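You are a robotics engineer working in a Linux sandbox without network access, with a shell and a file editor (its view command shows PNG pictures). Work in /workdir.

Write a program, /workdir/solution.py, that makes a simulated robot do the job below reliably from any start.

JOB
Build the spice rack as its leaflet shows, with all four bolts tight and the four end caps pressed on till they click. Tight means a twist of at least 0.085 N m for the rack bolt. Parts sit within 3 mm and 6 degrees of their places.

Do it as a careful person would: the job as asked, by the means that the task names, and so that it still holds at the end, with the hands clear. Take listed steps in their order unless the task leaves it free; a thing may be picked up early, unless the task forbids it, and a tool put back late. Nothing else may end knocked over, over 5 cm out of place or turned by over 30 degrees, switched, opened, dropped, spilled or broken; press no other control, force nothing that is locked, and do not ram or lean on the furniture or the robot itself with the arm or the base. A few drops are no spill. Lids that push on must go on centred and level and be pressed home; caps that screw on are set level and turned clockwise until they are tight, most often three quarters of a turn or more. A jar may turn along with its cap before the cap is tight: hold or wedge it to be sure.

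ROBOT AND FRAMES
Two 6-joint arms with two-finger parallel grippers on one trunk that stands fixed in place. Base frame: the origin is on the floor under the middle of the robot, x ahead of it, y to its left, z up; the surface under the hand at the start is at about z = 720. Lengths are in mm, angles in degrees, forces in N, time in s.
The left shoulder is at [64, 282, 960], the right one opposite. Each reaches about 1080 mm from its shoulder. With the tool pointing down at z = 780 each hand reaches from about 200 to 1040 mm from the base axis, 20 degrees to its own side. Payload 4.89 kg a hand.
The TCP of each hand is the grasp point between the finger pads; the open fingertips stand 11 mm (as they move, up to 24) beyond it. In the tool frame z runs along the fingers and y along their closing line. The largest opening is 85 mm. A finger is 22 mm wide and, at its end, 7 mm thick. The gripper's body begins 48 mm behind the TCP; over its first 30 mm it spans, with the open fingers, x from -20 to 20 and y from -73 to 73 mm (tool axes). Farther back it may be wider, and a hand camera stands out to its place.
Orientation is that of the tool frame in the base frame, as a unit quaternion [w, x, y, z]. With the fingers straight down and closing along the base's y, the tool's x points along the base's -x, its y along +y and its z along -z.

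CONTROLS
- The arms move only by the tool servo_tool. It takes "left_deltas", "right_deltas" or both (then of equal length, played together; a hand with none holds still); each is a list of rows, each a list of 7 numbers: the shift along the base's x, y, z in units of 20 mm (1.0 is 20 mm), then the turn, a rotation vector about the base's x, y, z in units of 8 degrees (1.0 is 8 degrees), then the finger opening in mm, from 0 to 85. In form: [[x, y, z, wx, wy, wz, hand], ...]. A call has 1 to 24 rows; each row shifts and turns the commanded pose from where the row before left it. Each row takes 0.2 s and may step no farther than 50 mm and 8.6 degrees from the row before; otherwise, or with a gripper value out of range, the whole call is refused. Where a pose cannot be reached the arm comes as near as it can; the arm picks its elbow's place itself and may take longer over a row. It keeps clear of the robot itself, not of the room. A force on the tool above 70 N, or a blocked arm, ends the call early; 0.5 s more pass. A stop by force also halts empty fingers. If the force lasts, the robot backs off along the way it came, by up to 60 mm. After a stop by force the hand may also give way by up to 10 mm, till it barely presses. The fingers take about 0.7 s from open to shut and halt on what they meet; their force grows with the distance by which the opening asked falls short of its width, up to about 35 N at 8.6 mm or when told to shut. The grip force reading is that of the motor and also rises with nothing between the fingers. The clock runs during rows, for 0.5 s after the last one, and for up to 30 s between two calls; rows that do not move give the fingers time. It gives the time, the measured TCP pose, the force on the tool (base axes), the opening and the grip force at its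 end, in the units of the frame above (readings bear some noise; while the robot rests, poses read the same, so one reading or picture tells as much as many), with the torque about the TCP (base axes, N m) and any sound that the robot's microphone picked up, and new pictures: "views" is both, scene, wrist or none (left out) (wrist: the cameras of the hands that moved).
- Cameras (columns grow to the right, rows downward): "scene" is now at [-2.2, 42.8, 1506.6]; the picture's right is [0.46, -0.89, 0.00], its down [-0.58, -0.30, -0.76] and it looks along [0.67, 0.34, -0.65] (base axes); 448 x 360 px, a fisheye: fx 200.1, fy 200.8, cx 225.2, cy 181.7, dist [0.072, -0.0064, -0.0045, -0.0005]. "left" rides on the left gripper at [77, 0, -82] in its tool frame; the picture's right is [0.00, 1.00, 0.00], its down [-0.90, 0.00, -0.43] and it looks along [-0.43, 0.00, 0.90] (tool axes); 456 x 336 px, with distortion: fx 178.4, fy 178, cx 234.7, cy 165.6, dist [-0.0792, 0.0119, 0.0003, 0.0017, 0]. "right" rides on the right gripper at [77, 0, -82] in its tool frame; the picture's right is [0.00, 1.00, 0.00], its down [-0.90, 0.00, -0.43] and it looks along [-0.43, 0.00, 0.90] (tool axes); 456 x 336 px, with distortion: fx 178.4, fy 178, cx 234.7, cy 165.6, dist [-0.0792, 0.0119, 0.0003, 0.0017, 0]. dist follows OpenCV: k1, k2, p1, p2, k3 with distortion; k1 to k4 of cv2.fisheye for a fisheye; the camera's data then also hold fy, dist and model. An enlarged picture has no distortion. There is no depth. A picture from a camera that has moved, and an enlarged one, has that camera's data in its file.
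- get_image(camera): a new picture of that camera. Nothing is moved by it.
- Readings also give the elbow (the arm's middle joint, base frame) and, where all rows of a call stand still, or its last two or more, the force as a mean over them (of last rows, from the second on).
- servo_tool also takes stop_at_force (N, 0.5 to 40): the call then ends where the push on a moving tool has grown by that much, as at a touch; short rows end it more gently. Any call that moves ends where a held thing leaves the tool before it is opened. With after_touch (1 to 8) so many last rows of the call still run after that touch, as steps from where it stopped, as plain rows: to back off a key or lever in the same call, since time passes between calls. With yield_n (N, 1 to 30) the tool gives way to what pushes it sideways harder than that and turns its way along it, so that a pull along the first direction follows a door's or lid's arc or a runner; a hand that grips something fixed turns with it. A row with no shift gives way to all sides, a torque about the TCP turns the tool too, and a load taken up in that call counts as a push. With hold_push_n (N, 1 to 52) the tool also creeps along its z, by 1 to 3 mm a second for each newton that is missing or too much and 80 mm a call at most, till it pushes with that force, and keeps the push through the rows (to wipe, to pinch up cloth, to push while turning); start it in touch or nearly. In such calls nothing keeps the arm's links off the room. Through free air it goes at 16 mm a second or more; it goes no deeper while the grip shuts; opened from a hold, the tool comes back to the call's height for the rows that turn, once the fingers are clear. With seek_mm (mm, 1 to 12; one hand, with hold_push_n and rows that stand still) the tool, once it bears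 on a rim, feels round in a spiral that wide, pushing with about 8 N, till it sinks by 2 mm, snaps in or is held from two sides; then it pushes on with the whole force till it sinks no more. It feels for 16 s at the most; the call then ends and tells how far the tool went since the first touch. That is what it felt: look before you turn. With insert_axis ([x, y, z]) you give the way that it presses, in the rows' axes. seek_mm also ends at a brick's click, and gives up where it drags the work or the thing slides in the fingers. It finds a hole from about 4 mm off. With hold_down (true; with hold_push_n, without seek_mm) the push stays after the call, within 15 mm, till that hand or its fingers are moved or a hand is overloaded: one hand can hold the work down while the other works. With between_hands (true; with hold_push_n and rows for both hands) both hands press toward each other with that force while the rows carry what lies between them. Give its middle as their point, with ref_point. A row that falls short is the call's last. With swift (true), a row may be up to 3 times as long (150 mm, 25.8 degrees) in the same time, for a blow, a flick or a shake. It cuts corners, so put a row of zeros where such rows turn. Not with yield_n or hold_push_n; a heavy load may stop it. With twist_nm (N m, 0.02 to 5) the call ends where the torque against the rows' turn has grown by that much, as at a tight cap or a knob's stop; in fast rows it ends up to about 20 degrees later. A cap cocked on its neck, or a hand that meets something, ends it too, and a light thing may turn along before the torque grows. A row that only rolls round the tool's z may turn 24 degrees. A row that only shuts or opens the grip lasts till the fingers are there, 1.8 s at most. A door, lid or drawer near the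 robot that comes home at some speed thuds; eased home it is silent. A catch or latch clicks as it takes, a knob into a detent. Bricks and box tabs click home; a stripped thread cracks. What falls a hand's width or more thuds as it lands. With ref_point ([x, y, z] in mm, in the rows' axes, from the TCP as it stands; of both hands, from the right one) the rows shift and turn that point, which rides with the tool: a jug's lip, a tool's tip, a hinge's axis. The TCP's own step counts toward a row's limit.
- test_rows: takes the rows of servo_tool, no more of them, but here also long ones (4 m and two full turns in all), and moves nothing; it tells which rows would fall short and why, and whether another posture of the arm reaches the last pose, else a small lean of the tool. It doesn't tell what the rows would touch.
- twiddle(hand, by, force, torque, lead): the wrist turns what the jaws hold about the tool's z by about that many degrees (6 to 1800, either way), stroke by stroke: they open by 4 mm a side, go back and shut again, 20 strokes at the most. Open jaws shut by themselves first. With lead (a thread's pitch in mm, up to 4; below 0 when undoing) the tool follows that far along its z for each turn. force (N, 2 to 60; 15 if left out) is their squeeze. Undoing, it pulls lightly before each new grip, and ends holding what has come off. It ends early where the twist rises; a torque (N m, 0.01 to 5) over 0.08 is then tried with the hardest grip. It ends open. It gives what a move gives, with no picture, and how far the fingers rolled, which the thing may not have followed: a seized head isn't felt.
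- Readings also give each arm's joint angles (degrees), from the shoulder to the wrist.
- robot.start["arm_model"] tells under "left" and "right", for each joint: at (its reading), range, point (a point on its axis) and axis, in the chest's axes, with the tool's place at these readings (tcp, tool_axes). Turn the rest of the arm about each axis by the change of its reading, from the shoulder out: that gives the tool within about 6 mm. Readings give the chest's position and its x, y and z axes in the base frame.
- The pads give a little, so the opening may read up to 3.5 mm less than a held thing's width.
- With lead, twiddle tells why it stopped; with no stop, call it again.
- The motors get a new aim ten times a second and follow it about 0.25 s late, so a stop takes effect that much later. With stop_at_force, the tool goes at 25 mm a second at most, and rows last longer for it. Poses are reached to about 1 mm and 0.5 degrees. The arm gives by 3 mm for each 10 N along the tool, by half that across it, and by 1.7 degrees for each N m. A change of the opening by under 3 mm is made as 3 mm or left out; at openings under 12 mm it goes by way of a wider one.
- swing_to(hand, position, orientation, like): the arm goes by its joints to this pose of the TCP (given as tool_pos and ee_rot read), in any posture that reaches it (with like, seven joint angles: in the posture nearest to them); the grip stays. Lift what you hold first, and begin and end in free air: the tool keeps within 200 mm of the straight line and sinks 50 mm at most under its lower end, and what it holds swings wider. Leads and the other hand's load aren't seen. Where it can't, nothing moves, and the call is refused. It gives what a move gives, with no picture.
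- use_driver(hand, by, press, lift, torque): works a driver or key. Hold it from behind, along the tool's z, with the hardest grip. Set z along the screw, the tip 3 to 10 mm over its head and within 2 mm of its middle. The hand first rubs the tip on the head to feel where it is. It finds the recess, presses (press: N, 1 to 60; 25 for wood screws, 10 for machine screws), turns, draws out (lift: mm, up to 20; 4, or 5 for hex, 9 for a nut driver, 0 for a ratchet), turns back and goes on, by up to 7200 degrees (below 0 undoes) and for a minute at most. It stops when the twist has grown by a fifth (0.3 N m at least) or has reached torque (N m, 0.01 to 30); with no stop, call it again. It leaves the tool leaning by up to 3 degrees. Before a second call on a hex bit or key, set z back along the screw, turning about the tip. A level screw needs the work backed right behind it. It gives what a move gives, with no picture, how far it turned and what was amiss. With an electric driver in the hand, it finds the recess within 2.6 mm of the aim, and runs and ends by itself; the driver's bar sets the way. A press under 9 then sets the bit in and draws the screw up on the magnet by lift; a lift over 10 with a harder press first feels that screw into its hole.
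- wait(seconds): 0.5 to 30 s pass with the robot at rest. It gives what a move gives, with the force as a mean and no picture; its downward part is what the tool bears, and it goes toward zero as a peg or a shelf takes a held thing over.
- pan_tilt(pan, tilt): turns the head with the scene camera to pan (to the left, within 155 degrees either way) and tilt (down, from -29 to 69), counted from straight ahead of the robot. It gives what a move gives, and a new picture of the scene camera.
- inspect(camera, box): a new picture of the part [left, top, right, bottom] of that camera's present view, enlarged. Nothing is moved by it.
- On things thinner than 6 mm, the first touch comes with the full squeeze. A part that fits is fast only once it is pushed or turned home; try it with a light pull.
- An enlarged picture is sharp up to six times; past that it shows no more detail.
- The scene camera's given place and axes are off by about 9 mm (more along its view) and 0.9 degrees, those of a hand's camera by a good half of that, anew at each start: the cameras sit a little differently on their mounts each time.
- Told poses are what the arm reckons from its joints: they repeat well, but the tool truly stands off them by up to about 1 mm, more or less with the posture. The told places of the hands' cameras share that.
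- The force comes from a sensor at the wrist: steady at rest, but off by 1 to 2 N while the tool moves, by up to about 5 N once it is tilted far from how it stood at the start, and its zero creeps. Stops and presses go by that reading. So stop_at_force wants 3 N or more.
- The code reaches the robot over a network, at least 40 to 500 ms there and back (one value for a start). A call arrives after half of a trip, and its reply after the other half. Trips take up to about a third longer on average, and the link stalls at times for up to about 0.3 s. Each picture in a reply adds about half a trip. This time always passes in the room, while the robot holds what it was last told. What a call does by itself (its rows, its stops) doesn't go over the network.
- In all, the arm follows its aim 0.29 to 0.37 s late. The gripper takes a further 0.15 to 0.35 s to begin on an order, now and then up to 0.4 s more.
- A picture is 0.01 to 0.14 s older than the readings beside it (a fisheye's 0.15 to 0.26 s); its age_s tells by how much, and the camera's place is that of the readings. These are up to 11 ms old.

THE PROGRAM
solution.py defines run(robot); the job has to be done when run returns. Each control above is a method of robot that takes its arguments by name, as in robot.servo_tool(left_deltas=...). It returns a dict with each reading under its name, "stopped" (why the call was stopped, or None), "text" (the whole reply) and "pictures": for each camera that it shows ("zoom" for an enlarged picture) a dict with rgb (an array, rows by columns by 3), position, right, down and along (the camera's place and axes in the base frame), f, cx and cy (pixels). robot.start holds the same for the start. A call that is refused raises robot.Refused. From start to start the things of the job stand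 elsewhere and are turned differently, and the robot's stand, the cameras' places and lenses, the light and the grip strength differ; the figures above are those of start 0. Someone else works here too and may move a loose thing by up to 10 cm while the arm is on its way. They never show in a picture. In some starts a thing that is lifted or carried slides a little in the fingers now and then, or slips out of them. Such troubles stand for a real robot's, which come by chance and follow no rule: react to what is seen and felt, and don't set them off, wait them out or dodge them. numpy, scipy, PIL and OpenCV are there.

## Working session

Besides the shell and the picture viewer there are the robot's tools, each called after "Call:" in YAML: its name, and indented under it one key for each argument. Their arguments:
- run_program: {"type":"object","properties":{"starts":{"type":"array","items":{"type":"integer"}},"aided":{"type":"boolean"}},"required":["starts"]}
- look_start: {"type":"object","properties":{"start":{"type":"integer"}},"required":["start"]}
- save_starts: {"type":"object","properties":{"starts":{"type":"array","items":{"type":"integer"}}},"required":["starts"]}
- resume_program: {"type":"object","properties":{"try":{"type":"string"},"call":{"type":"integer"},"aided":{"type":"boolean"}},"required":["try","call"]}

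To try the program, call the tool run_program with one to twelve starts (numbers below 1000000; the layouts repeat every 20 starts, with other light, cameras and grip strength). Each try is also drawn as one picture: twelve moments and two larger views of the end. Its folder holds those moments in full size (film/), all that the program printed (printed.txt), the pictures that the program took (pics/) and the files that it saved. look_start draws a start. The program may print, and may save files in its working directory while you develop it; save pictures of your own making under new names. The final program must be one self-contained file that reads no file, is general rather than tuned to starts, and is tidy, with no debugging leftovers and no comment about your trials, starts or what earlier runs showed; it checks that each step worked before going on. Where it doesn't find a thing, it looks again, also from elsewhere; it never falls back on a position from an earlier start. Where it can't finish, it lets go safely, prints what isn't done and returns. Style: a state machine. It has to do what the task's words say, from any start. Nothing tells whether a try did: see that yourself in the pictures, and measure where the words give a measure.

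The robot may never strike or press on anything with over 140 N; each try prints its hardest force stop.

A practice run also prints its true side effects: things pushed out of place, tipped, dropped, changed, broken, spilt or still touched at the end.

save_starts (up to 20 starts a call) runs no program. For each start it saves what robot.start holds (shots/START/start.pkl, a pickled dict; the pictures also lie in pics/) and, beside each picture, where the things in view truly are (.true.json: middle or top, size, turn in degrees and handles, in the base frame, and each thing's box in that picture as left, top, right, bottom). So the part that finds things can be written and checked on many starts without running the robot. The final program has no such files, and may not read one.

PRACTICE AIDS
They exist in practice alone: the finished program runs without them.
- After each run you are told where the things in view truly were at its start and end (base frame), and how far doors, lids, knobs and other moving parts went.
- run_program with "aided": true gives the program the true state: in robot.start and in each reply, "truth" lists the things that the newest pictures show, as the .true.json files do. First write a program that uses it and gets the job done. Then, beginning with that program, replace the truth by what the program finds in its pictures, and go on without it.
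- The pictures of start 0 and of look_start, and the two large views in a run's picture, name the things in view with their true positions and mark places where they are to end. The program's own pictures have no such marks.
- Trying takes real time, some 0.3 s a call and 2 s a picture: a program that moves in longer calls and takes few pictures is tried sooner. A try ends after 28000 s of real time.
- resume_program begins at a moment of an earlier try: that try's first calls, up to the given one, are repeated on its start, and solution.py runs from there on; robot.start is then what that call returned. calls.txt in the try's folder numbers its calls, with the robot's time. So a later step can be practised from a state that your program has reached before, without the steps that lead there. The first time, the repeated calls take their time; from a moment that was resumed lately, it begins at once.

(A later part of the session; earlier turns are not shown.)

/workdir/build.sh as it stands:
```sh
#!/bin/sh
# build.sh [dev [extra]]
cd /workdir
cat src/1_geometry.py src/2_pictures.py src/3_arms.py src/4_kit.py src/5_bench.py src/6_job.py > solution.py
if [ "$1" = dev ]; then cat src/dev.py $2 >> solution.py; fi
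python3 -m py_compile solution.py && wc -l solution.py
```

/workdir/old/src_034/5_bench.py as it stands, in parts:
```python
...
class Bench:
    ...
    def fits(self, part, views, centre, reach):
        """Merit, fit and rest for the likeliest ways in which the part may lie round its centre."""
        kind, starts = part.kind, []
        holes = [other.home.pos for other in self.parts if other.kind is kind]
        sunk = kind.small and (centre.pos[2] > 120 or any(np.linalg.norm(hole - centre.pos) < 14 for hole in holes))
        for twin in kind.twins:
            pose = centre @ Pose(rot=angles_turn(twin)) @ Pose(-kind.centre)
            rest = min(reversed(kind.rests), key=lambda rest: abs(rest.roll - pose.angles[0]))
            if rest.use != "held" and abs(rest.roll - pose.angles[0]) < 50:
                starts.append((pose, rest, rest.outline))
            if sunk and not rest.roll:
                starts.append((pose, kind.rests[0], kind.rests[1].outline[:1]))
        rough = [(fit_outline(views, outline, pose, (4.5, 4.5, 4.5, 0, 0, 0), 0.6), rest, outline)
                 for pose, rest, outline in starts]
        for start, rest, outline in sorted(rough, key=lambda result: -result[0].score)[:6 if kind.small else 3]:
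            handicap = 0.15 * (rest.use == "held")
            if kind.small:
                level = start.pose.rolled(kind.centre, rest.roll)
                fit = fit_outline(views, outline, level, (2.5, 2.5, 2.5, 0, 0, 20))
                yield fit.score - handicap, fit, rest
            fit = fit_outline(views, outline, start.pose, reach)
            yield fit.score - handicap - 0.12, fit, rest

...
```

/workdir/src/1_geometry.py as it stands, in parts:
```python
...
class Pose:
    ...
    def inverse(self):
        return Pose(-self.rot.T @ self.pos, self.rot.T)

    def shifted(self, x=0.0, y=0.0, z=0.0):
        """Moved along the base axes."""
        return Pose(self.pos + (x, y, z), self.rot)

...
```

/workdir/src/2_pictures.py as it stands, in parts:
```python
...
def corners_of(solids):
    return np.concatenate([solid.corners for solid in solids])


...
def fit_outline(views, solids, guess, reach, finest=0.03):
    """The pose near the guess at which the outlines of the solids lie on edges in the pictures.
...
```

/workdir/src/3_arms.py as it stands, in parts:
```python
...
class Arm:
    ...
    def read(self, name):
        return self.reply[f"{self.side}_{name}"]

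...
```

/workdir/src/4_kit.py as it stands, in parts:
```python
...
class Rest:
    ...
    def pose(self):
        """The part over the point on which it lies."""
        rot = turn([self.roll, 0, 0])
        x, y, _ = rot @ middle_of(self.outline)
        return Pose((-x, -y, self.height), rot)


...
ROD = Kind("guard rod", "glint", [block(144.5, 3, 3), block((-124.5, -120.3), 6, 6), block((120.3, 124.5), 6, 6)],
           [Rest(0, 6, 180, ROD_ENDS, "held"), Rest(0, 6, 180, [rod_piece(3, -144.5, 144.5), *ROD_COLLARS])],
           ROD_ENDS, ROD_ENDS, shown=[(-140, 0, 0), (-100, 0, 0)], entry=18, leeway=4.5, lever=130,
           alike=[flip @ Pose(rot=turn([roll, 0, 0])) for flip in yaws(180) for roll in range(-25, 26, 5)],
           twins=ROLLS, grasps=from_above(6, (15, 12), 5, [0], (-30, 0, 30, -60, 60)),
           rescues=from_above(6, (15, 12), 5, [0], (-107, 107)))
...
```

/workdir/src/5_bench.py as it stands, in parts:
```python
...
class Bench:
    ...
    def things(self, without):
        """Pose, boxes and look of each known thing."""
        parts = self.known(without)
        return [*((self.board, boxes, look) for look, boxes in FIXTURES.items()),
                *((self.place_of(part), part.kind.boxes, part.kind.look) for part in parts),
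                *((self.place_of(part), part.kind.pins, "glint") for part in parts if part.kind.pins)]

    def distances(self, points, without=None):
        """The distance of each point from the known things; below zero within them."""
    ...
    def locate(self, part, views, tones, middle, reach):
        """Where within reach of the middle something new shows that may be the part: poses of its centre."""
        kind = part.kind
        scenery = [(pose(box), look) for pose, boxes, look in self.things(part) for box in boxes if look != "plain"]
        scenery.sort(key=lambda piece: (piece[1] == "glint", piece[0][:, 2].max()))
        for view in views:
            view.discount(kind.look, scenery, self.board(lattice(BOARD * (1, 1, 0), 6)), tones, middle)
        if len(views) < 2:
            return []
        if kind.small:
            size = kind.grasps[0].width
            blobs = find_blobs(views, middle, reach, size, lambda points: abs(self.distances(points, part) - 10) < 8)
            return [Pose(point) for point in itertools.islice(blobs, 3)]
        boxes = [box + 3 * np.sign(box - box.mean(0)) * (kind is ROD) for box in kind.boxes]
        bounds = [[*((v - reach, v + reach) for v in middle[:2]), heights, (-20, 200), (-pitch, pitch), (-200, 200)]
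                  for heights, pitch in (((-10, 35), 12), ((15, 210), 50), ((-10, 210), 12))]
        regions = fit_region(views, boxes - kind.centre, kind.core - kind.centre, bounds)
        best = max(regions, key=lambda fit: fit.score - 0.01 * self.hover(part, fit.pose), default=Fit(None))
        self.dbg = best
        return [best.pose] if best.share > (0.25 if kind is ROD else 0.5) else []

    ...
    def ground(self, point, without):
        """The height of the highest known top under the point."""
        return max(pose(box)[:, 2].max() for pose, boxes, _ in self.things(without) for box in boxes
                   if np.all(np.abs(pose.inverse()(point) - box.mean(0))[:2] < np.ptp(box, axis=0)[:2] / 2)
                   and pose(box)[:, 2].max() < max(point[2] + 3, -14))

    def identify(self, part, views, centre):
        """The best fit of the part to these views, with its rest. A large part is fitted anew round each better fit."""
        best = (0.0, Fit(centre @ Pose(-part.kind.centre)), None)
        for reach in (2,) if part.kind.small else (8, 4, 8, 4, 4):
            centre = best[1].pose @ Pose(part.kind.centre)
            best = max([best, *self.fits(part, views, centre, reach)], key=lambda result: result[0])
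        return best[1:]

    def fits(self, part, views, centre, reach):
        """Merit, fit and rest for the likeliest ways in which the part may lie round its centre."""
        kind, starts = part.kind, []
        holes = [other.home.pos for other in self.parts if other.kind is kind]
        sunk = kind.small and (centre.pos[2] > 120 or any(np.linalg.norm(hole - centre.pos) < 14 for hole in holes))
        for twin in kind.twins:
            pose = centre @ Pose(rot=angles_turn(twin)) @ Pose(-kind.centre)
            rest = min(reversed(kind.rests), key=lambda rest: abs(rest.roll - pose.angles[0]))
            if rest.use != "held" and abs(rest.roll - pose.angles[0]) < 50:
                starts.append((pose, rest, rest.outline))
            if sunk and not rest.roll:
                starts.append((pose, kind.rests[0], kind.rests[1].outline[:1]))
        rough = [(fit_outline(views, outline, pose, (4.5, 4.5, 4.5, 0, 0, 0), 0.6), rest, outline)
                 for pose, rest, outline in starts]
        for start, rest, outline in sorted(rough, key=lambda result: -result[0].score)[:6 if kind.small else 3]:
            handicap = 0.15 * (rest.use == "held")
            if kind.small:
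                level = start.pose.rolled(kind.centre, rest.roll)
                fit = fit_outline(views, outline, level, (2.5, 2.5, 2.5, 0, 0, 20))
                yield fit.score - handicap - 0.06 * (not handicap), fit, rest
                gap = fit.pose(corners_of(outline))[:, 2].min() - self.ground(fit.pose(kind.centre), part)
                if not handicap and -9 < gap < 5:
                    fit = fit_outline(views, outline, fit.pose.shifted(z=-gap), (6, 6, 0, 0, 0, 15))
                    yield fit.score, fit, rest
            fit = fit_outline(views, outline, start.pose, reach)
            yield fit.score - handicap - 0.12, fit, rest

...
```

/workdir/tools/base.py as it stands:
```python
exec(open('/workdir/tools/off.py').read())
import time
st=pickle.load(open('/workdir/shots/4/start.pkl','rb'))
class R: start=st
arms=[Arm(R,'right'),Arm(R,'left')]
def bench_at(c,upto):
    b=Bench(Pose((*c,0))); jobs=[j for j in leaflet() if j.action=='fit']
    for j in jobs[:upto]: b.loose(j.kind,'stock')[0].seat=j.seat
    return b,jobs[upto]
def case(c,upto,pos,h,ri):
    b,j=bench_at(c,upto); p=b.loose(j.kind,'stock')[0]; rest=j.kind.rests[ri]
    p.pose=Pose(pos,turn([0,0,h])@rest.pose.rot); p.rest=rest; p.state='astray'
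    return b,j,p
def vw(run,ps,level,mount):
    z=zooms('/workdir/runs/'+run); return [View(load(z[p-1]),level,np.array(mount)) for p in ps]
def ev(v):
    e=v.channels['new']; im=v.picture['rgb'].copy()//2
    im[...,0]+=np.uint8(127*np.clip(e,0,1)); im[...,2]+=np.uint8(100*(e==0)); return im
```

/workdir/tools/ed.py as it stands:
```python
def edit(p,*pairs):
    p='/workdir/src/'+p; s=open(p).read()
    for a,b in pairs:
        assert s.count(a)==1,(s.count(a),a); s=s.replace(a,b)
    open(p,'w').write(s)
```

```bash
cd /workdir && cat > /tmp/e.py <<'EOF'
exec(open('/workdir/tools/ed.py').read())
edit('5_bench.py',
('''                yield fit.score - handicap - 0.06 * (not handicap), fit, rest
                gap = fit.pose(corners_of(outline))[:, 2].min() - self.ground(fit.pose(kind.centre), part)
                if not handicap and -9 < gap < 5:
                    fit = fit_outline(views, outline, fit.pose.shifted(z=-gap), (6, 6, 0, 0, 0, 15))
                    yield fit.score, fit, rest
''','''                yield fit.score - handicap, fit, rest
'''),
('''        return best[1:]
''','''        _, fit, rest = best
        if part.kind.small and rest.use != "held":
            x, y, z = min(fit.pose(corners_of(rest.outline)), key=lambda corner: corner[2])
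            depth = min(self.ground(point, part) for point in ((x, y, z + 9), fit.pose(part.kind.centre) + (0, 0, 3))) - z
            if depth > 1.5:
                fit = fit_outline(views, rest.outline, fit.pose.shifted(z=depth), (6, 6, 0, 0, 0, 15))
        return fit, rest
'''),
('''        """The best fit of the part to these views, with its rest. A large part is fitted anew round each better fit."""
''','''        """The best fit of the part to these views, with its rest.

        A large part is fitted anew round each better fit, a small one on top of the ground if it seems to lie in it.
        """
'''),
('''        return max(pose(box)[:, 2].max() for pose, boxes, _ in self.things(without) for box in boxes
                   if np.all(np.abs(pose.inverse()(point) - box.mean(0))[:2] < np.ptp(box, axis=0)[:2] / 2)
                   and pose(box)[:, 2].max() < max(point[2] + 3, -14))
''','''        heights = np.arange(math.floor(point[2]), -16, -0.5)
        within = self.distances(np.array([(*point[:2], z) for z in heights]).reshape(-1, 3), without) <= 0
        return heights[within.argmax()] if within.any() else -15.0
'''),
('"""The height of the highest known top under the point."""','"""The height of the first known thing from the point down."""'))
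EOF
python3 /tmp/e.py && ./build.sh dev && I=1 python3 tools/loc.py 034_start6:111,119,177,193 034_start8:102,114,155 034_start17:127,457 033_start5:88 | grep -v ' -> ' ;  export OMP_NUM_THREADS=1 OPENBLAS_NUM_THREADS=1; (python3 tools/reg.py rod 0 > /tmp/r0 2>&1 & python3 tools/reg.py rod 1 > /tmp/r1 2>&1; wait); sort /tmp/r0 /tmp/r1 | cut -c1-150
```

```text
2015 solution.py
     [504.4  55.7   6.6] [  77.    0. -179.] rest 1 1.28/0.93 T-d [ 0.4  0.5 -0.7] tilt 77 3s
     [504.6  55.7   6.6] [ 77.   0. 179.] rest 1 1.25/0.94 T-d [ 0.5  0.6 -0.7] tilt 77 3s
     [ 679.2 -223.6    6.6] [ 77.   0. 179.] rest 1 1.26/0.86 T-d [-0.1 -0.1 -0.7] tilt 77 2s
     [ 438.3 -234.5   31.1] [ 37.  -2. -89.] rest 1 1.26/0.71 T-d [ 3.6 -0.3 -6.3] tilt 34 3s
     [ 554.4 -264.     6.6] [  77.    0. -101.] rest 1 1.32/0.90 T-d [ 0.5  0.6 -0.7] tilt 77 3s
     [ 583.2 -351.1   -9.1] [ 77.   0. -75.] rest 1 1.36/0.89 T-d [0.8 1.  0. ] tilt 77 4s
     [ 559.3 -284.7   31.5] [  32.   11. -110.] rest 1 1.01/0.67 T-d [ 3.  -0.  -6.4] tilt 31 3s
     [ 547.4 -145.7    6.6] [77.  0. 46.] rest 1 1.09/0.87 T-d [ 0.6 -0.1 -0.7] tilt 77 3s
     [ 586.1 -334.5   20.6] [90.  0. 69.] rest 2 1.53/0.96 T-d [-0.4  0.2 -0.6] tilt 90 2s
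     [ 645.6 -334.8   27. ] [57.  4. 83.] rest 1 0.98/0.69 T-d [ 0.5 -0.8 -3.4] tilt 57 4s
33_start5 p117  rod r120 n4 share 0.57 T-d [2.8 0.1 0. ] tilt 9
33_start5 p121  rod r120 n4 share 0.60 T-d [ 4.2  0.4 -0.5] tilt 9
33_start5 p125  rod r120 n4 share 0.58 T-d [19.5  0.1 -1.8] tilt 9
33_start5 p129  rod r120 n4 share 0.55 T-d [-2.8  1.   0.4] tilt 9
33_start5 p133  rod r25 n4 share 0.49 T-d [-190.2  -77.  -132.5] tilt 9 => rest 1 0.84/0.35 T-d [-192.6  -83.  -130.2] tilt 9 roll -5
33_start5 p142  rod r120 n4 share 0.48 T-d [-174.5  -39.1  -43.1] tilt 9
33_start5 p146  rod r120 n4 share 0.45 T-d [-162.7  -54.6  -16. ] tilt 9
33_start5 p150  rod r25 n4 share 0.49 T-d [-144.    64.2   29.8] tilt 9 => rest 1 0.81/0.25 T-d [-146.    69.1   32.6] tilt 9 roll -16
34_start3 p154  rod r120 n4 share 0.63 T-d [ 3.9 -1.1 -1. ] tilt 45
34_start3 p158  rod r25 n4 share 0.76 T-d [ 0.1 -1.1  1.4] tilt 45 => rest 1 1.94/1.00 T-d [-0.7 -1.2  0.3] tilt 45 roll -38
34_start3 p169  rod r120 n4 share 0.57 T-d [-0.3 -1.5 -0.2] tilt 9
34_start3 p173  rod r25 n4 share 0.82 T-d [-0.3 -0.8 -0.1] tilt 9 => rest 1 1.73/0.92 T-d [-0.6 -1.2 -0.1] tilt 9 roll 26
34_start3 p177  rod r120 n4 share 0.60 T-d [-1.1 -1.2 -1.6] tilt 9
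34_start3 p181  rod r25 n4 share 0.80 T-d [-2.1 -0.8  0.7] tilt 9 => rest 1 1.71/0.90 T-d [-0.5 -1.   0.1] tilt 9 roll -19
34_start3 p185  rod r120 n4 share 0.58 T-d [-1.2  1.5 -3.3] tilt 9
34_start3 p189  rod r25 n4 share 0.79 T-d [-1.  -1.1 -0.6] tilt 9 => rest 1 1.69/0.90 T-d [-0.6 -1.1  0.1] tilt 9 roll 14
34_start6 p205  rod r120 n4 share 0.65 T-d [1.2 0.3 1.4] tilt 9
34_start6 p208  rod r25 n3 share 0.69 T-d [-13.5  -2.    4.2] tilt 9 => rest 1 1.31/0.83 T-d [-23.3  -1.3   2. ] tilt 9 roll 50
34_start6 p212  rod r120 n4 share 0.65 T-d [-1.7  1.2  1.2] tilt 9
34_start6 p215  rod r25 n3 share 0.72 T-d [ 0.3 -0.3 -1.4] tilt 9 => rest 1 1.44/0.86 T-d [ 0.8  0.4 -0.4] tilt 9 roll -52
34_start6 p219  rod r120 n4 share 0.66 T-d [0.5 0.5 1.3] tilt 9
34_start6 p222  rod r25 n3 share 0.70 T-d [-6.5 -1.   3.7] tilt 9 => rest 1 1.44/0.90 T-d [0.6 0.4 0.2] tilt 9 roll 49
34_start6 p226  rod r120 n4 share 0.67 T-d [ 1.8  1.3 -2.4] tilt 9
34_start6 p229  rod r25 n3 share 0.70 T-d [-9.6 -1.5  0.8] tilt 9 => rest 1 1.45/0.89 T-d [ 0.4  0.5 -0.2] tilt 9 roll -20
34_start8 p167  rod r120 n4 share 0.50 T-d [ 2.7  1.  -0.9] tilt 9
34_start8 p171  rod r120 n4 share 0.50 T-d [ 5.5  1.1 -0.7] tilt 9
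34_start8 p175  rod r120 n4 share 0.52 T-d [24.3  1.8 -2.3] tilt 9
34_start8 p179  rod r120 n4 share 0.54 T-d [-1.2  0.1 -1.7] tilt 9
34_start8 p183  rod r25 n4 share 0.69 T-d [-0.4  0.1  0.7] tilt 9 => rest 1 1.62/1.00 T-d [0.5 0.7 0.7] tilt 9 roll 39
34_start8 p187  rod r120 n4 share 0.55 T-d [-0.7  0.3  2. ] tilt 9
34_start8 p191  rod r25 n4 share 0.71 T-d [-0.3 -0.1  0.6] tilt 9 => rest 1 1.60/1.00 T-d [0.2 0.7 0.5] tilt 9 roll -39
34_start8 p195  rod r120 n4 share 0.48 T-d [20.2  0.9 -0.4] tilt 9
3_start13 p168  rod r120 n4 share 0.59 T-d [ 0.2 -0.2 -0.8] tilt 32
3_start13 p172  rod r120 n4 share 0.58 T-d [-0.   0.4 -1.4] tilt 32
3_start13 p176  rod r120 n4 share 0.56 T-d [18.8 -3.1 -2.8] tilt 32
3_start13 p180  rod r120 n4 share 0.55 T-d [-6.9  1.1 -5. ] tilt 32
3_start13 p183  rod r25 n3
3_start13 p192  rod r120 n4
3_start13 p196  rod r25 n4 share 0.50 T-d [-158.8  -14.1  103.5] tilt 21 => rest 1 0.73/0.05 T-d [-158.5  -13.5  103.9] tilt 21 roll 43
3_start13 p200  rod r120 n4
4_start17 p382  rod r120 n4 share 0.67 T-d [-0.8  0.   0.2] tilt 27
4_start17 p386  rod r25 n4 share 0.74 T-d [-0.5 -0.6  0.3] tilt 27 => rest 1 1.95/1.00 T-d [-0.3 -0.4  0.4] tilt 27 roll 49
4_start17 p398  rod r120 n4 share 0.67 T-d [-0.1 -0.6  0.9] tilt 135
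4_start17 p400  rod r25 n2 share 0.78 T-d [-0.1 -0.4  2.7] tilt 135 => rest 1 1.92/1.00 T-d [ 0.4 -0.6  0.7] tilt 135 roll 8
```

```bash
cd /workdir && cat > /tmp/e.py <<'EOF'
exec(open('/workdir/tools/ed.py').read())
edit('5_bench.py',
('''                fit = fit_outline(views, rest.outline, fit.pose.shifted(z=depth), (6, 6, 0, 0, 0, 15))
''','''                raised = fit_outline(views, rest.outline, fit.pose.shifted(z=depth), (6, 6, 0, 0, 0, 15))
                fit = raised if raised.score > fit.score - 0.2 else fit
'''),
('''        self.dbg = best
''',''),
('(0.25 if kind is ROD else 0.5)','(0.47 if kind is ROD else 0.505)'),
('''            fit = fit_outline(views, outline, start.pose, reach)
''','''            if kind.long:
                start = fit_outline(views, outline, start.pose, (30, 0, 0, 0, 0, 0), 0.6)
            fit = fit_outline(views, outline, start.pose, reach)
'''))
EOF
python3 /tmp/e.py && ./build.sh dev && I=1 python3 tools/loc.py 034_start6:111,193,208,236,287,319,345,361 034_start8:252,262 033_start13:183 | grep -v ' -> \[(' ; cat src/drops2.py /tmp/sc.py
```

```text
2017 solution.py
     [504.4  55.7   6.6] [  77.    0. -179.] rest 1 1.28/0.93 T-d [ 0.4  0.5 -0.7] tilt 77 3s
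     [ 442.  -234.5   25.3] [ 37.  -2. -89.] rest 1 1.70/0.96 T-d [-0.1 -0.4 -0.5] tilt 34 3s
     [599.2 -82.5  21.8] [ -20.    2. -172.] rest 1 1.42/0.87 T-d [0.8 0.5 0.2] tilt 9 14s
     [618.8 -81.5  24.5] [  17.    1. -172.] rest 1 1.40/0.89 T-d [-18.8  -0.5  -2.5] tilt 9 15s
     [599.4 -82.3  22.8] [  -5.    2. -172.] rest 1 1.54/0.91 T-d [ 0.6  0.3 -0.8] tilt 9 14s
034_start6 p319 guard rod -> [] 12s
     [563.7 -74.2   8.7] [37. -5. -3.] rest 1 0.85/0.62 T-d [26.3  4.2 10.3] tilt 3 17s
     [599.4 -82.1  22.3] [ -22.    2. -172.] rest 1 1.53/0.92 T-d [ 0.6  0.1 -0.3] tilt 10 14s
034_start8 p252 guard rod -> [] 10s
034_start8 p262 guard rod -> [] 11s
033_start13 p183 guard rod -> [] 0s

# random drops within the real job; tightening is skipped
_RNG = {}
def SETUP(b):
    b.jobs = [j for j in b.jobs if j.action == 'fit']
    for j in b.jobs:
        if j.spot is HEAD: j.spot, j.marks = PIN, [(x, s * 90, 148.3) for x in (17, -17) for s in (-1, 1)]
        j.drops = DROPS.get(j.kind.name, 0)
    if 'SKIP' in globals(): b.jobs = [j for k, j in enumerate(b.jobs) if not SKIP(k, j)]
def HOOK(b, state):
    if state.__name__ == 'finish' and len(b.jobs) > 1:
        log('GAVE UP', b.job.kind.name)
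        if b.job.kind in (FRAME, SHELF): return None
        for p in b.bench.loose(b.job.kind, 'astray', 'missing', 'lost'): p.state = 'gone'
        return b.job_done
    if state.__name__ == 'carry' and b.job.drops and not b.plan.rest and b.plan.part.state == 'stock':
        rng = _RNG.setdefault('r', np.random.default_rng(int(b.bench.board.pos[0] * 100) + SEED))
        b.job.drops -= 1; a = b.arm; kind = b.job.kind
        tool = b.plan.goal @ b.held.inverse()
        hang = max(hand.pos[2] - (hand @ b.held)(kind.points)[:, 2].min() for hand in (a.aim, tool))
        target, height = tool.shifted(z=kind.entry + 25), CLEAR_HEIGHT + max(0.0, hang - tip_reach(0))
        poses = a.line([a.drawn_in(p.at_height(height)) for p in (a.aim, target) if p.pos[2] < height - 1] + [target], 40)[:24]
        k = int(rng.uniform(*SPAN) * (len(poses) - 1)); rows = []
        for n, pose in enumerate(poses[:k + 4]):
            rows.append([*(pose.pos - a.aim.pos) / 20, *turn_vector(pose.rot @ a.aim.rot.T) / 8, 0. if n < k else min(85., b.plan.grasp.width + 8)])
            a.aim = pose
        a.grip = rows[-1][-1]
        a.reply = b.robot.servo_tool(**{a.side + '_deltas': np.array(rows).tolist()})
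        log('DROP', kind.name, 'row %d of %d' % (k, len(poses)), poses[min(k + 1, len(poses) - 1)].pos)
        b.robot.wait(seconds=1.5)
        raise Slipped('dropped on purpose')
DROPS = {'bolt': 1, 'guard rod': 1, 'end cap': 1}
SPAN = (0.05, 0.35)
SEED = 5
REAL_LIMIT = 4200
def SKIP(k, j):
    return k in (9, 10, 11, 16, 17)
```

```bash
cd /workdir && cp -r src old/src_037pre && wc -l src/*.py && cat /tmp/sc.py && cat build.sh && ls runs 2>/dev/null | tail -5; ls
```

```text
   160 src/1_geometry.py
   345 src/2_pictures.py
   202 src/3_arms.py
   277 src/4_kit.py
   338 src/5_bench.py
   568 src/6_job.py
   127 src/dev.py
    44 src/drops.py
    31 src/drops2.py
     5 src/notight.py
  2097 total
DROPS = {'bolt': 1, 'guard rod': 1, 'end cap': 1}
SPAN = (0.05, 0.35)
SEED = 5
REAL_LIMIT = 4200
def SKIP(k, j):
    return k in (9, 10, 11, 16, 17)
#!/bin/sh
# build.sh [dev [extra]]
cd /workdir
cat src/1_geometry.py src/2_pictures.py src/3_arms.py src/4_kit.py src/5_bench.py src/6_job.py > solution.py
if [ "$1" = dev ]; then cat src/dev.py $2 >> solution.py; fi
python3 -m py_compile solution.py && wc -l solution.py
034_start3
034_start6
034_start8
035_start17
036_start17
__pycache__
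build.sh
log.txt
old
pics
runs
shots
solution.py
src
start0
tools
```

```bash
cd /workdir && (timeout 400 python tools/mc.py bolt,cap2 2>&1 | tail -15)
```

```text
bolt {'rest0': 7, 'rest1r': 11, 'rest1': 5, 'direct': 1} 60s
cap2 {'rest2': 6, 'rest2r': 8, 'rest0': 10} 56s
```

```bash
cd /workdir && cat src/1_geometry.py src/2_pictures.py
```

```text
import contextlib
import functools
import itertools
import math
import re
from dataclasses import dataclass, field, replace

import cv2
import numpy as np
from scipy.optimize import differential_evolution, least_squares
from scipy.spatial.transform import Rotation

BOARD_HEIGHT = 735.0


class Trouble(Exception):
    """A step did not work; the text says what was seen or felt."""


class Slipped(Trouble):
    """The thing in the fingers has left them."""


class OutOfReach(Trouble):
    """The arm cannot get to a pose, or has no room there."""


# ---------------------------------------------------------------- geometry

def turn(vector):
    """Rotation matrix of a rotation vector in degrees."""
    return Rotation.from_rotvec(vector, degrees=True).as_matrix()


def turn_vector(matrix):
    return Rotation.from_matrix(matrix).as_rotvec(degrees=True)


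def angles_turn(angles):
    """Rotation matrix of roll, pitch and heading."""
    return Rotation.from_euler("xyz", angles, degrees=True).as_matrix()


def wrap(angle, period=360.0):
    return (angle + period / 2) % period - period / 2


def apart(a, b):
    """Level distance of two points."""
    return math.hypot(a[0] - b[0], a[1] - b[1])


class Pose:
    """A rigid placement: a @ b chains two of them, a(points) maps points."""

    def __init__(self, pos=(0, 0, 0), rot=None, yaw=0.0):
        self.pos = np.array(pos, float)
        self.rot = turn([0, 0, yaw]) if rot is None else np.array(rot, float)

    def __matmul__(self, other):
        return Pose(self(other.pos), self.rot @ other.rot)

    def __call__(self, points):
        return np.asarray(points, float) @ self.rot.T + self.pos

    def inverse(self):
        return Pose(-self.rot.T @ self.pos, self.rot.T)

    def shifted(self, x=0.0, y=0.0, z=0.0):
        """Moved along the base axes."""
        return Pose(self.pos + (x, y, z), self.rot)

    def at_height(self, z):
        return Pose((self.pos[0], self.pos[1], z), self.rot)

    def turned(self, pivot, vector):
        """Turned about a point by a rotation vector in the base axes."""
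        return Pose(pivot, turn(vector)) @ self.shifted(*-np.asarray(pivot))

    def rolled(self, pivot, angle):
        """Turned about its x axis through one of its points, till it has this roll."""
        _, pitch, heading = self.angles
        return Pose(self(pivot), angles_turn([angle, pitch, heading])) @ Pose(-pivot)

    @property
    def angles(self):
        """Roll, pitch and heading."""
        return Rotation.from_matrix(self.rot).as_euler("xyz", degrees=True)

    @property
    def heading(self):
        """Heading of the x axis."""
        return math.degrees(math.atan2(self.rot[1, 0], self.rot[0, 0]))

    @property
    def yaw(self):
        """Heading of the y axis, counted from the base's y."""
        return math.degrees(math.atan2(-self.rot[0, 1], self.rot[1, 1]))

    @property
    def tilt(self):
        """How far the z axis is from pointing straight down."""
        return math.degrees(math.acos(np.clip(-self.rot[2, 2], -1, 1)))


def nudge(values):
    """The small pose of three shifts and three turns."""
    return Pose(values[:3], turn(values[3:]))


DOWN = Pose(rot=np.diag([-1.0, 1.0, -1.0]))


def hand_at(x, y, z, yaw=0.0):
    """The tool pointing straight down."""
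    return Pose((x, y, z), yaw=yaw) @ DOWN


def tips_at(x, y, z, lean=0.0):
    """The tool with its shut fingertips at this point, leaning about the fingers' closing line."""
    return Pose((x, y, z), turn([0, -lean, 0])) @ hand_at(0, 0, tip_reach(0))


def way_out(tool):
    """The steepest way up that keeps to the plane of the finger pads."""
    way = (0, 0, 1) - tool.rot[2, 1] * tool.rot[:, 1]
    return way / np.linalg.norm(way)


def tip_reach(opening):
    """How far the fingertips stand beyond the TCP."""
    return float(np.interp(opening, [0, 20, 40, 60, 75, 85], [24, 24, 22.7, 19.3, 15.2, 11]))


def block(x, y, z):
    """Corners of a box; each argument is a half width or a pair of limits."""
    limits = [(-v, v) if np.isscalar(v) else v for v in (x, y, z)]
    return np.array(list(itertools.product(*limits)), float)


def lattice(box, spacing):
    """Points that fill a box."""
    axes = [np.linspace(low, high, math.ceil((high - low) / spacing) + 1) for low, high in zip(box[0], box[-1])]
    return np.array(list(itertools.product(*axes)))


def circles(*sections):
    """Corners of a round piece along z, from pairs of radius and height."""
    angles = np.linspace(0, 2 * math.pi, 28, endpoint=False)
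    return np.concatenate([np.stack([r * np.cos(angles), r * np.sin(angles), z + 0 * angles], 1) for r, z in sections])


def rounded(half_x, half_y, height, radius):
    """Corners of a box with rounded edges that hangs from z = 0."""
    ball = np.array([v for v in itertools.product((-1, 0, 1), repeat=3) if any(v)], float)
    ball *= radius / np.linalg.norm(ball, axis=1, keepdims=True)
    core = block(half_x - radius, half_y - radius, (radius - height, -radius))
    return (core[:, None] + ball).reshape(-1, 3)


# ---------------------------------------------------------------- pictures

# For a channel: which percentile over the board gives its bare tone, and by how much a part is higher than that.
TONES = {"dark": (5, 0.24), "wood": (50, 0.15), "teal": (50, 0.15)}


def camera_pose(picture):
    return Pose(picture["position"], np.stack([picture[k] for k in ("right", "down", "along")], 1))


class View:
    """An undistorted picture with its camera, corrected by the measured mounting error."""

    def __init__(self, picture, level, mount=np.zeros(6), fingers=()):
        self.picture, self.fingers = picture, fingers
        self.camera = camera_pose(picture).shifted(z=-level) @ nudge(mount)
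        self.f = picture["f"]
        self.centre = np.array([picture["cx"], picture["cy"]]) - 0.5
        self.size = np.array(picture["rgb"].shape[1::-1])
        self.channels = {}
        self.scale = 1.0  # pixels a mm

    def project(self, points):
        local = (np.asarray(points, float) - self.camera.pos) @ self.camera.rot
        return self.centre + self.f * local[..., :2] / np.maximum(local[..., 2:], 1.0)

    def on_level(self, pixels, z):
        """Where the rays of these pixels meet the level z."""
        flat = (np.asarray(pixels, float) - self.centre) / self.f
        rays = np.concatenate([flat, np.ones_like(flat[..., :1])], -1) @ self.camera.rot.T
        return self.camera.pos + rays * ((z - self.camera.pos[2]) / rays[..., 2:])

    def shows(self, points, margin=4):
        pixels = self.project(points)
        return np.all((pixels > margin) & (pixels < self.size - 1 - margin), -1)

    def channel(self, name):
        """One number a pixel that is high on light, dark, wooden, teal or glinting things."""
        if not self.channels:
            r, g, b = np.moveaxis(np.sqrt(self.picture["rgb"].astype(np.float32) + 8) / 16, 2, 0)
            light = (r + g + b) / 3
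            glints = cv2.GaussianBlur(np.abs(light - cv2.GaussianBlur(light, (0, 0), 2)), (0, 0), 1.5)
            self.channels = {"light": light, "dark": -light, "wood": 2 * (r - b), "teal": g + b - 2 * r,
                             "glint": 4 * glints}
        return self.channels[name]

    def discount(self, name, scenery, ground, tones, middle):
        """Blank out a channel on the known things that are high in it, and mark what else stands out as "new".

        scenery holds the corners and the channel of each known piece, from low to high. tones holds the channels of
        the bare board, and is renewed where points of the ground show. middle is the place that is looked at.
        """
        self.scale = self.f / np.linalg.norm(middle - self.camera.pos)
        alike, hidden = np.zeros((2, *self.size[::-1]), np.uint8)
        for corners, look in [*scenery, *((finger, name) for finger in self.fingers)]:
            hull = cv2.convexHull(np.int32(self.project(corners).round()))
            cv2.fillConvexPoly(alike, hull, int(look in (name, "print")))
            cv2.fillConvexPoly(hidden, hull, 1)
        columns, rows = np.int32(self.project(ground[self.shows(ground)])).T
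        bare = hidden[rows, columns] == 0
        if bare.sum() > 30:
            for key, (percent, _) in TONES.items():
                tones[key] = np.percentile(self.channel(key)[rows, columns][bare], percent)
        if name == "glint":
            excess = (self.steel(tones) - 0.035) / 0.07
        else:
            excess = (self.channel(name) - tones[name] - TONES[name][1]) / 0.06
        known = self.morph(alike, cv2.MORPH_DILATE, 4) > 0
        self.channels["new"] = np.pad((np.clip(excess, -1, 1) * ~known)[1:-1, 1:-1], 1)
        self.channel(name)[known] = np.nan

    def morph(self, image, operation, size):
        side = 2 * round(size * self.scale / 2) + 1
        return cv2.morphologyEx(image, operation, np.ones((side, side)))

    def steel(self, tones):
        """High on narrow grey things that glint or lie on wood."""
        light, wood, teal = (cv2.GaussianBlur(self.channel(name), (0, 0), 0.8) for name in ("light", "wood", "teal"))
        ridges = self.morph(light, cv2.MORPH_CLOSE, 7) - self.morph(light, cv2.MORPH_OPEN, 7)
        grey = (wood < tones["wood"] + 0.22) & (teal < tones["teal"] + 0.18) & (light > 0.5)
        return self.morph(grey * np.maximum(ridges, 0.6 * self.morph(wood, cv2.MORPH_BLACKHAT, 11)), cv2.MORPH_OPEN, 1.5)

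    def at(self, name, pixels):
        return cv2.remap(self.channel(name), pixels.astype(np.float32), None, cv2.INTER_LINEAR,
                         borderMode=cv2.BORDER_REPLICATE)

    def sample(self, name, points):
        """The channel at these points; its median where they are out of the picture."""
        return np.where(self.shows(points, 0), self.at(name, self.project(points)), np.median(self.channel(name)))


def plane_grid(half_x, half_y, cell):
    """Points of the plane z = 0: rows run along x, columns along y."""
    nx, ny = int(round(half_x / cell)), int(round(half_y / cell))
    x, y = np.mgrid[-nx:nx + 1, -ny:ny + 1] * cell
    return np.stack([x, y, np.zeros_like(x)], -1)


def likeness(image, pattern, window, floor=0.02):
    """Correlation (-1 to 1) of a pattern within its window, damped where the image is flat."""
    weight = (window / window.sum()).astype(np.float32)
    pattern = pattern - (pattern * weight).sum()
    pattern = (pattern * weight / math.sqrt((pattern ** 2 * weight).sum())).astype(np.float32)
    image = image - image.mean()
    mean = cv2.matchTemplate(image, weight, cv2.TM_CCORR)
    spread = cv2.matchTemplate(image * image, weight, cv2.TM_CCORR) - mean ** 2
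    return cv2.matchTemplate(image, pattern, cv2.TM_CCORR) / np.sqrt(np.maximum(spread, 0) + floor ** 2)


def peak(scores):
    """Offset of the highest score from the middle, in cells, and the score."""
    index = np.array(np.unravel_index(scores.argmax(), scores.shape))
    offset = index - (np.array(scores.shape) - 1) / 2
    for axis, step in enumerate(np.eye(2, dtype=int)):
        if 0 < index[axis] < scores.shape[axis] - 1:
            low, top, high = (scores[tuple(index + k * step)] for k in (-1, 0, 1))
            offset[axis] += (low - high) / min(2 * (low - 2 * top + high), -1e-9)
    return offset, float(scores.max())


class Solid:
    """A convex piece that is higher (sign 1) or lower (-1) in a channel than what lies behind it."""

    def __init__(self, corners, channel, sign=1):
        self.corners, self.channel, self.sign = np.array(corners, float), channel, sign

    def like(self, other):
        return (self.channel, self.sign) == (other.channel, other.sign)

    def outline(self, view, pose):
        """Points of the outline in the piece's frame, their pixels and their inward normals in the picture."""
        pixels = view.project(pose(self.corners))
        starts = cv2.convexHull(pixels.astype(np.float32), returnPoints=False).ravel()
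        ends = np.roll(starts, -1)
        sides = self.corners[ends] - self.corners[starts]
        counts = np.clip(np.linalg.norm(sides, axis=1) / 1.2, 1, 28).astype(int)
        side = np.repeat(np.arange(len(sides)), counts)
        shares = np.concatenate([(np.arange(count) + 0.5) / count for count in counts])
        points = self.corners[starts][side] + shares[:, None] * sides[side]
        normals = (pixels[ends] - pixels[starts])[side, ::-1] * (-1, 1)
        return points, view.project(pose(points)), normals / np.linalg.norm(normals, axis=1, keepdims=True)

    def contrast(self, view, pixels, normals, width):
        """The step across the outline at these pixels; on glinting steel any step in colour counts as well."""
        def step(name, offsets=(-1, -0.4, 0.4, 1)):
            return sum(np.sign(offset) / 2 * view.at(name, pixels + offset * width * normals) for offset in offsets)

        if self.channel == "glint":
            return np.hypot(step("light"), step("wood")) + np.maximum(step("glint", (-3, 2)), 0)
        return self.sign * step(self.channel)


def disc(x, y, z, radius, sign):
    return Solid(circles((radius, z)) + (x, y, 0), "light", sign)


def corners_of(solids):
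    return np.concatenate([solid.corners for solid in solids])


def middle_of(solids):
    corners = corners_of(solids)
    return (corners.min(0) + corners.max(0)) / 2


def search_pattern(view, solids, guess, reach, turns):
    """Poses on the guess's level at which the picture is like the solids seen from above, with scores, best first."""
    cell = 0.5 if reach <= 45 else 1.0
    middle = guess(middle_of(solids))
    pieces = [(guess(solid.corners) - middle) / cell for solid in solids]
    span = np.linalg.norm(np.concatenate(pieces)[:, :2], axis=1).max()
    rim, count, first = round(3.5 / cell), round(reach / cell), solids[0]
    half = math.ceil(span) + rim
    image = first.sign * view.sample(first.channel, middle + plane_grid(half + count, half + count, 1) * cell)
    best, angles = np.full((2, 2 * count + 1, 2 * count + 1), -1.0)
    for angle in np.linspace(-turns, turns, 2 * math.ceil(math.radians(turns) * span / 2) + 1):
        pattern = np.zeros((2 * half + 1, 2 * half + 1), np.uint8)
        for solid, piece in zip(solids, pieces):
            hull = cv2.convexHull(np.rint((Pose(yaw=angle)(piece)[:, 1::-1] + half) * 16).astype(np.int32))
            cv2.fillConvexPoly(pattern, hull, 255 * solid.like(first), cv2.LINE_8, 4)
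        window = cv2.dilate(pattern, cv2.getStructuringElement(cv2.MORPH_ELLIPSE, (2 * rim + 1, 2 * rim + 1)))
        scores = likeness(image, pattern, window > 0)
        angles[scores > best] = angle
        best = np.maximum(best, scores)
    found = []
    for _ in range(6):
        i, j = np.unravel_index(best.argmax(), best.shape)
        pose = guess.turned(middle, (0, 0, angles[i, j])).shifted((i - count) * cell, (j - count) * cell)
        found.append((pose, float(best[i, j])))
        along = pose.rot[1::-1, 0] * max(0.0, span - 50 / cell)
        cv2.line(best, np.int32((j, i) - along), np.int32((j, i) + along), -1.0, round(24 / cell))
    return found


def edges_of(view, solids, pose):
    """For each solid, those points of its outline that the picture shows and no like solid covers."""
    outlines = [solid.outline(view, pose) for solid in solids]
    for solid, (points, pixels, normals) in zip(solids, outlines):
        free = view.shows(pose(points))
        for other, (_, rim, inward) in zip(solids, outlines):
            if other is not solid and other.like(solid):
                free &= ((pixels - 2 * normals) @ inward.T < (rim * inward).sum(1)).any(1)
        if free.any():
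            yield solid, points[free], pixels[free], normals[free]


@dataclass
class Fit:
    pose: Pose
    share: float = 0.0    # of the thing that the pictures bear out
    score: float = 0.0


def fit_outline(views, solids, guess, reach, finest=0.03):
    """The pose near the guess at which the outlines of the solids lie on edges in the pictures.

    reach gives how far to search, for three shifts and three turns in level axes with x along the part,
    or as one length by which any of them may move the outline.
    """
    axes = Pose(guess(middle_of(solids)), yaw=guess.heading)
    local = axes.inverse() @ guess
    levers = [np.linalg.norm(np.delete(local(corners_of(solids)), k, 1), axis=1).max() for k in range(3)]
    unit = np.r_[1, 1, 1, np.degrees(1 / np.array(levers))]
    reach = reach * unit if np.isscalar(reach) else np.array(reach, float)
    free = np.flatnonzero(reach)
    unit, reach = unit[free], reach[free]
    values, step, fit = np.zeros(6), 1.2, Fit(guess)
    while np.prod(2 * (counts := np.ceil(reach / unit / step)) + 1) > 9000:
        step *= 1.15
    while step > finest:
        trials = np.stack(np.meshgrid(*(np.arange(-n, n + 1) for n in counts)), -1).reshape(-1, len(free)) * step * unit
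        nudged = [axes @ nudge(values + 0.1 * np.eye(6)[k]) @ local for k in free]
        steps = []
        for view in views:
            for solid, points, pixels, normals in edges_of(view, solids, fit.pose):
                slopes = np.array([view.project(pose(points)) - pixels for pose in nudged]) / 0.1
                scale = view.f / np.linalg.norm(fit.pose(points) - view.camera.pos, axis=1, keepdims=True)
                width = np.maximum(1.3 * max(step, 0.3) * scale, 1.5)
                steps.append(solid.contrast(view, pixels + np.tensordot(trials, slopes, 1), normals, width))
        if not steps:
            return Fit(guess)
        steps = np.concatenate(steps, 1)
        scores = np.arcsinh(np.nan_to_num(steps, nan=0.04) / 0.05).mean(1)
        best = np.argmax(scores - 0.03 * (((values[free] + trials) / reach) ** 2).sum(1))
        values[free] += trials[best]
        share = (steps[best] > 0.03).sum() / max(np.isfinite(steps[best]).sum(), 0.3 * steps.shape[1])
        fit = Fit(axes @ nudge(values) @ local, float(share), float(scores[best]))
        step, counts = step / 1.7, np.full(len(free), 3 if len(free) < 4 else 2 if len(free) < 6 else 1)
    return fit


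def fit_region(views, boxes, core, bounds):
    """Poses, within each of the bounds on place and angles, at which the boxes cover what is new in the pictures.

    The points of the core are to lie on nothing else, and not under the table.
    """
    pixels = [np.argwhere(view.channel("new") > 0.5)[:, ::-1] for view in views]
    eyes = np.concatenate([np.tile(view.camera.pos, (len(new), 1)) for view, new in zip(views, pixels)])
    ends = np.concatenate([view.on_level(new, 0) for view, new in zip(views, pixels)])
    near = np.linalg.norm(ends[:, :2] - np.mean(bounds[0][:2], 1), axis=1) < 330
    chosen = np.random.default_rng(0).permutation(np.flatnonzero(near))[:150]
    eyes, rays = eyes[chosen], ends[chosen] - eyes[chosen]

    def newness(rots, places):
        return np.array([view.at("new", view.project(core @ rots.transpose(0, 2, 1) + places)) for view in views])

    def cost(values):
        rots, places = angles_turn(values[3:].T), values[:3].T[:, None]
        starts, rates = ((eyes - places) @ rots).T, 1 / (rays @ rots).T
        covered = False
        for box in boxes:
            a, b = ((corner[:, None, None] - starts) * rates for corner in (box[0], box[-1]))
            covered |= np.minimum(a, b).max(0) < np.maximum(a, b).min(0)
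        new, lowest = newness(rots, places), (rots[:, 2] @ core.T).min(1) + values[2]
        return -covered.mean(0) - np.minimum(new, 0.3 * new).mean((0, 2)) - 0.01 * np.minimum(lowest, 0)

    for seed, limits in enumerate(4 * bounds if len(chosen) == 150 else ()):
        best = differential_evolution(cost, limits, maxiter=120, tol=0.003, seed=seed, polish=False,
                                      updating="deferred", vectorized=True)
        pose = Pose(best.x[:3], angles_turn(best.x[3:]))
        shares = (newness(pose.rot[None], pose.pos).mean((1, 2)) + 1) / 2
        yield Fit(pose, float(np.sort(shares)[-2:].mean()), -best.fun)


def find_blobs(views, middle, reach, size, allowed):
    """Allowed points round the middle at which something new of this size shows in most pictures, the clearest first."""
    spacing = 4 if reach > 20 else 1
    flat = plane_grid(reach, reach, spacing).reshape(-1, 1, 3)
    grid = middle + flat + np.arange(-min(reach, 30), min(2 * reach, 170), spacing)[:, None] * (0, 0, 1)
    votes = []
    for view in views:
        view.channels["blobs"] = cv2.GaussianBlur(np.maximum(view.channel("new"), 0), (0, 0), 0.3 * size * view.scale)
        votes.append(view.at("blobs", view.project(grid)) * view.shows(grid))
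    scores = (np.sort(votes, 0)[-3:].min(0) + np.mean(votes, 0)).ravel() / 2
    points = grid.reshape(-1, 3)[np.argsort(-scores)[:(scores > 0.25).sum()]]
    points = points[allowed(points)]
    while len(points):
        yield points[0]
        points = points[np.linalg.norm((points - points[0]) * (1, 1, 0.4), axis=1) > 1.5 * size]


class Spot:
    """A round mark: between two radii it is higher (sign 1) or lower (-1) in a channel than around."""

    def __init__(self, channel, sign, inner, outer, window):
        self.channel, self.sign = channel, sign
        self.inner, self.outer, self.window = inner, outer, window

    def solids(self, marks):
        edges = [(self.outer, self.sign), (self.inner, -self.sign)]
        return [Solid(circles((radius, 0)) + mark, self.channel, sign)
                for mark in marks for radius, sign in edges if radius]

    def find(self, view, pose, reach):
        """The mark's middle, within reach of the pose in its xy plane, or None."""
        if not view.shows(pose(plane_grid(self.outer, self.outer, self.outer))).all():
            return None
        cell = 0.25
        radius = np.linalg.norm(plane_grid(self.window, self.window, cell), axis=-1)
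        pattern = np.clip((self.outer - radius) / cell + 0.5, 0, 1)
        if self.inner:
            pattern *= np.clip((radius - self.inner) / cell + 0.5, 0, 1)
        image = view.sample(self.channel, pose(plane_grid(reach + self.window, reach + self.window, cell)))
        offset, score = peak(likeness(image, self.sign * pattern, radius <= self.window))
        if score < 0.55 or np.abs(offset).max() * cell > reach - 0.2:
            return None
        return pose([*offset * cell, 0])

    def sightings(self, view, marks, pose, reach=2.0):
        """Pairs of a mark and where it is seen, for the marks that are seen."""
        seen = [(mark, self.find(view, pose @ Pose(mark), reach)) for mark in marks]
        return [(np.array(mark, float), point) for mark, point in seen if point is not None]


def fit_marks(pairs, pose):
    """The pose, shifted and turned on its level, that lays the marks on their sightings, and the mean miss."""
    marks, points = (np.array(side) for side in zip(*pairs))

    def misses(v):
        return ((pose @ Pose((v[0], v[1], 0), yaw=v[2]))(marks) - points)[:, :2].ravel()

    v = least_squares(lambda v: np.r_[misses(v), 0.01 * v], np.zeros(3), loss="soft_l1", f_scale=0.3).x
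    return pose @ Pose((v[0], v[1], 0), yaw=v[2]), float(np.sqrt(np.mean(misses(v) ** 2)))
```

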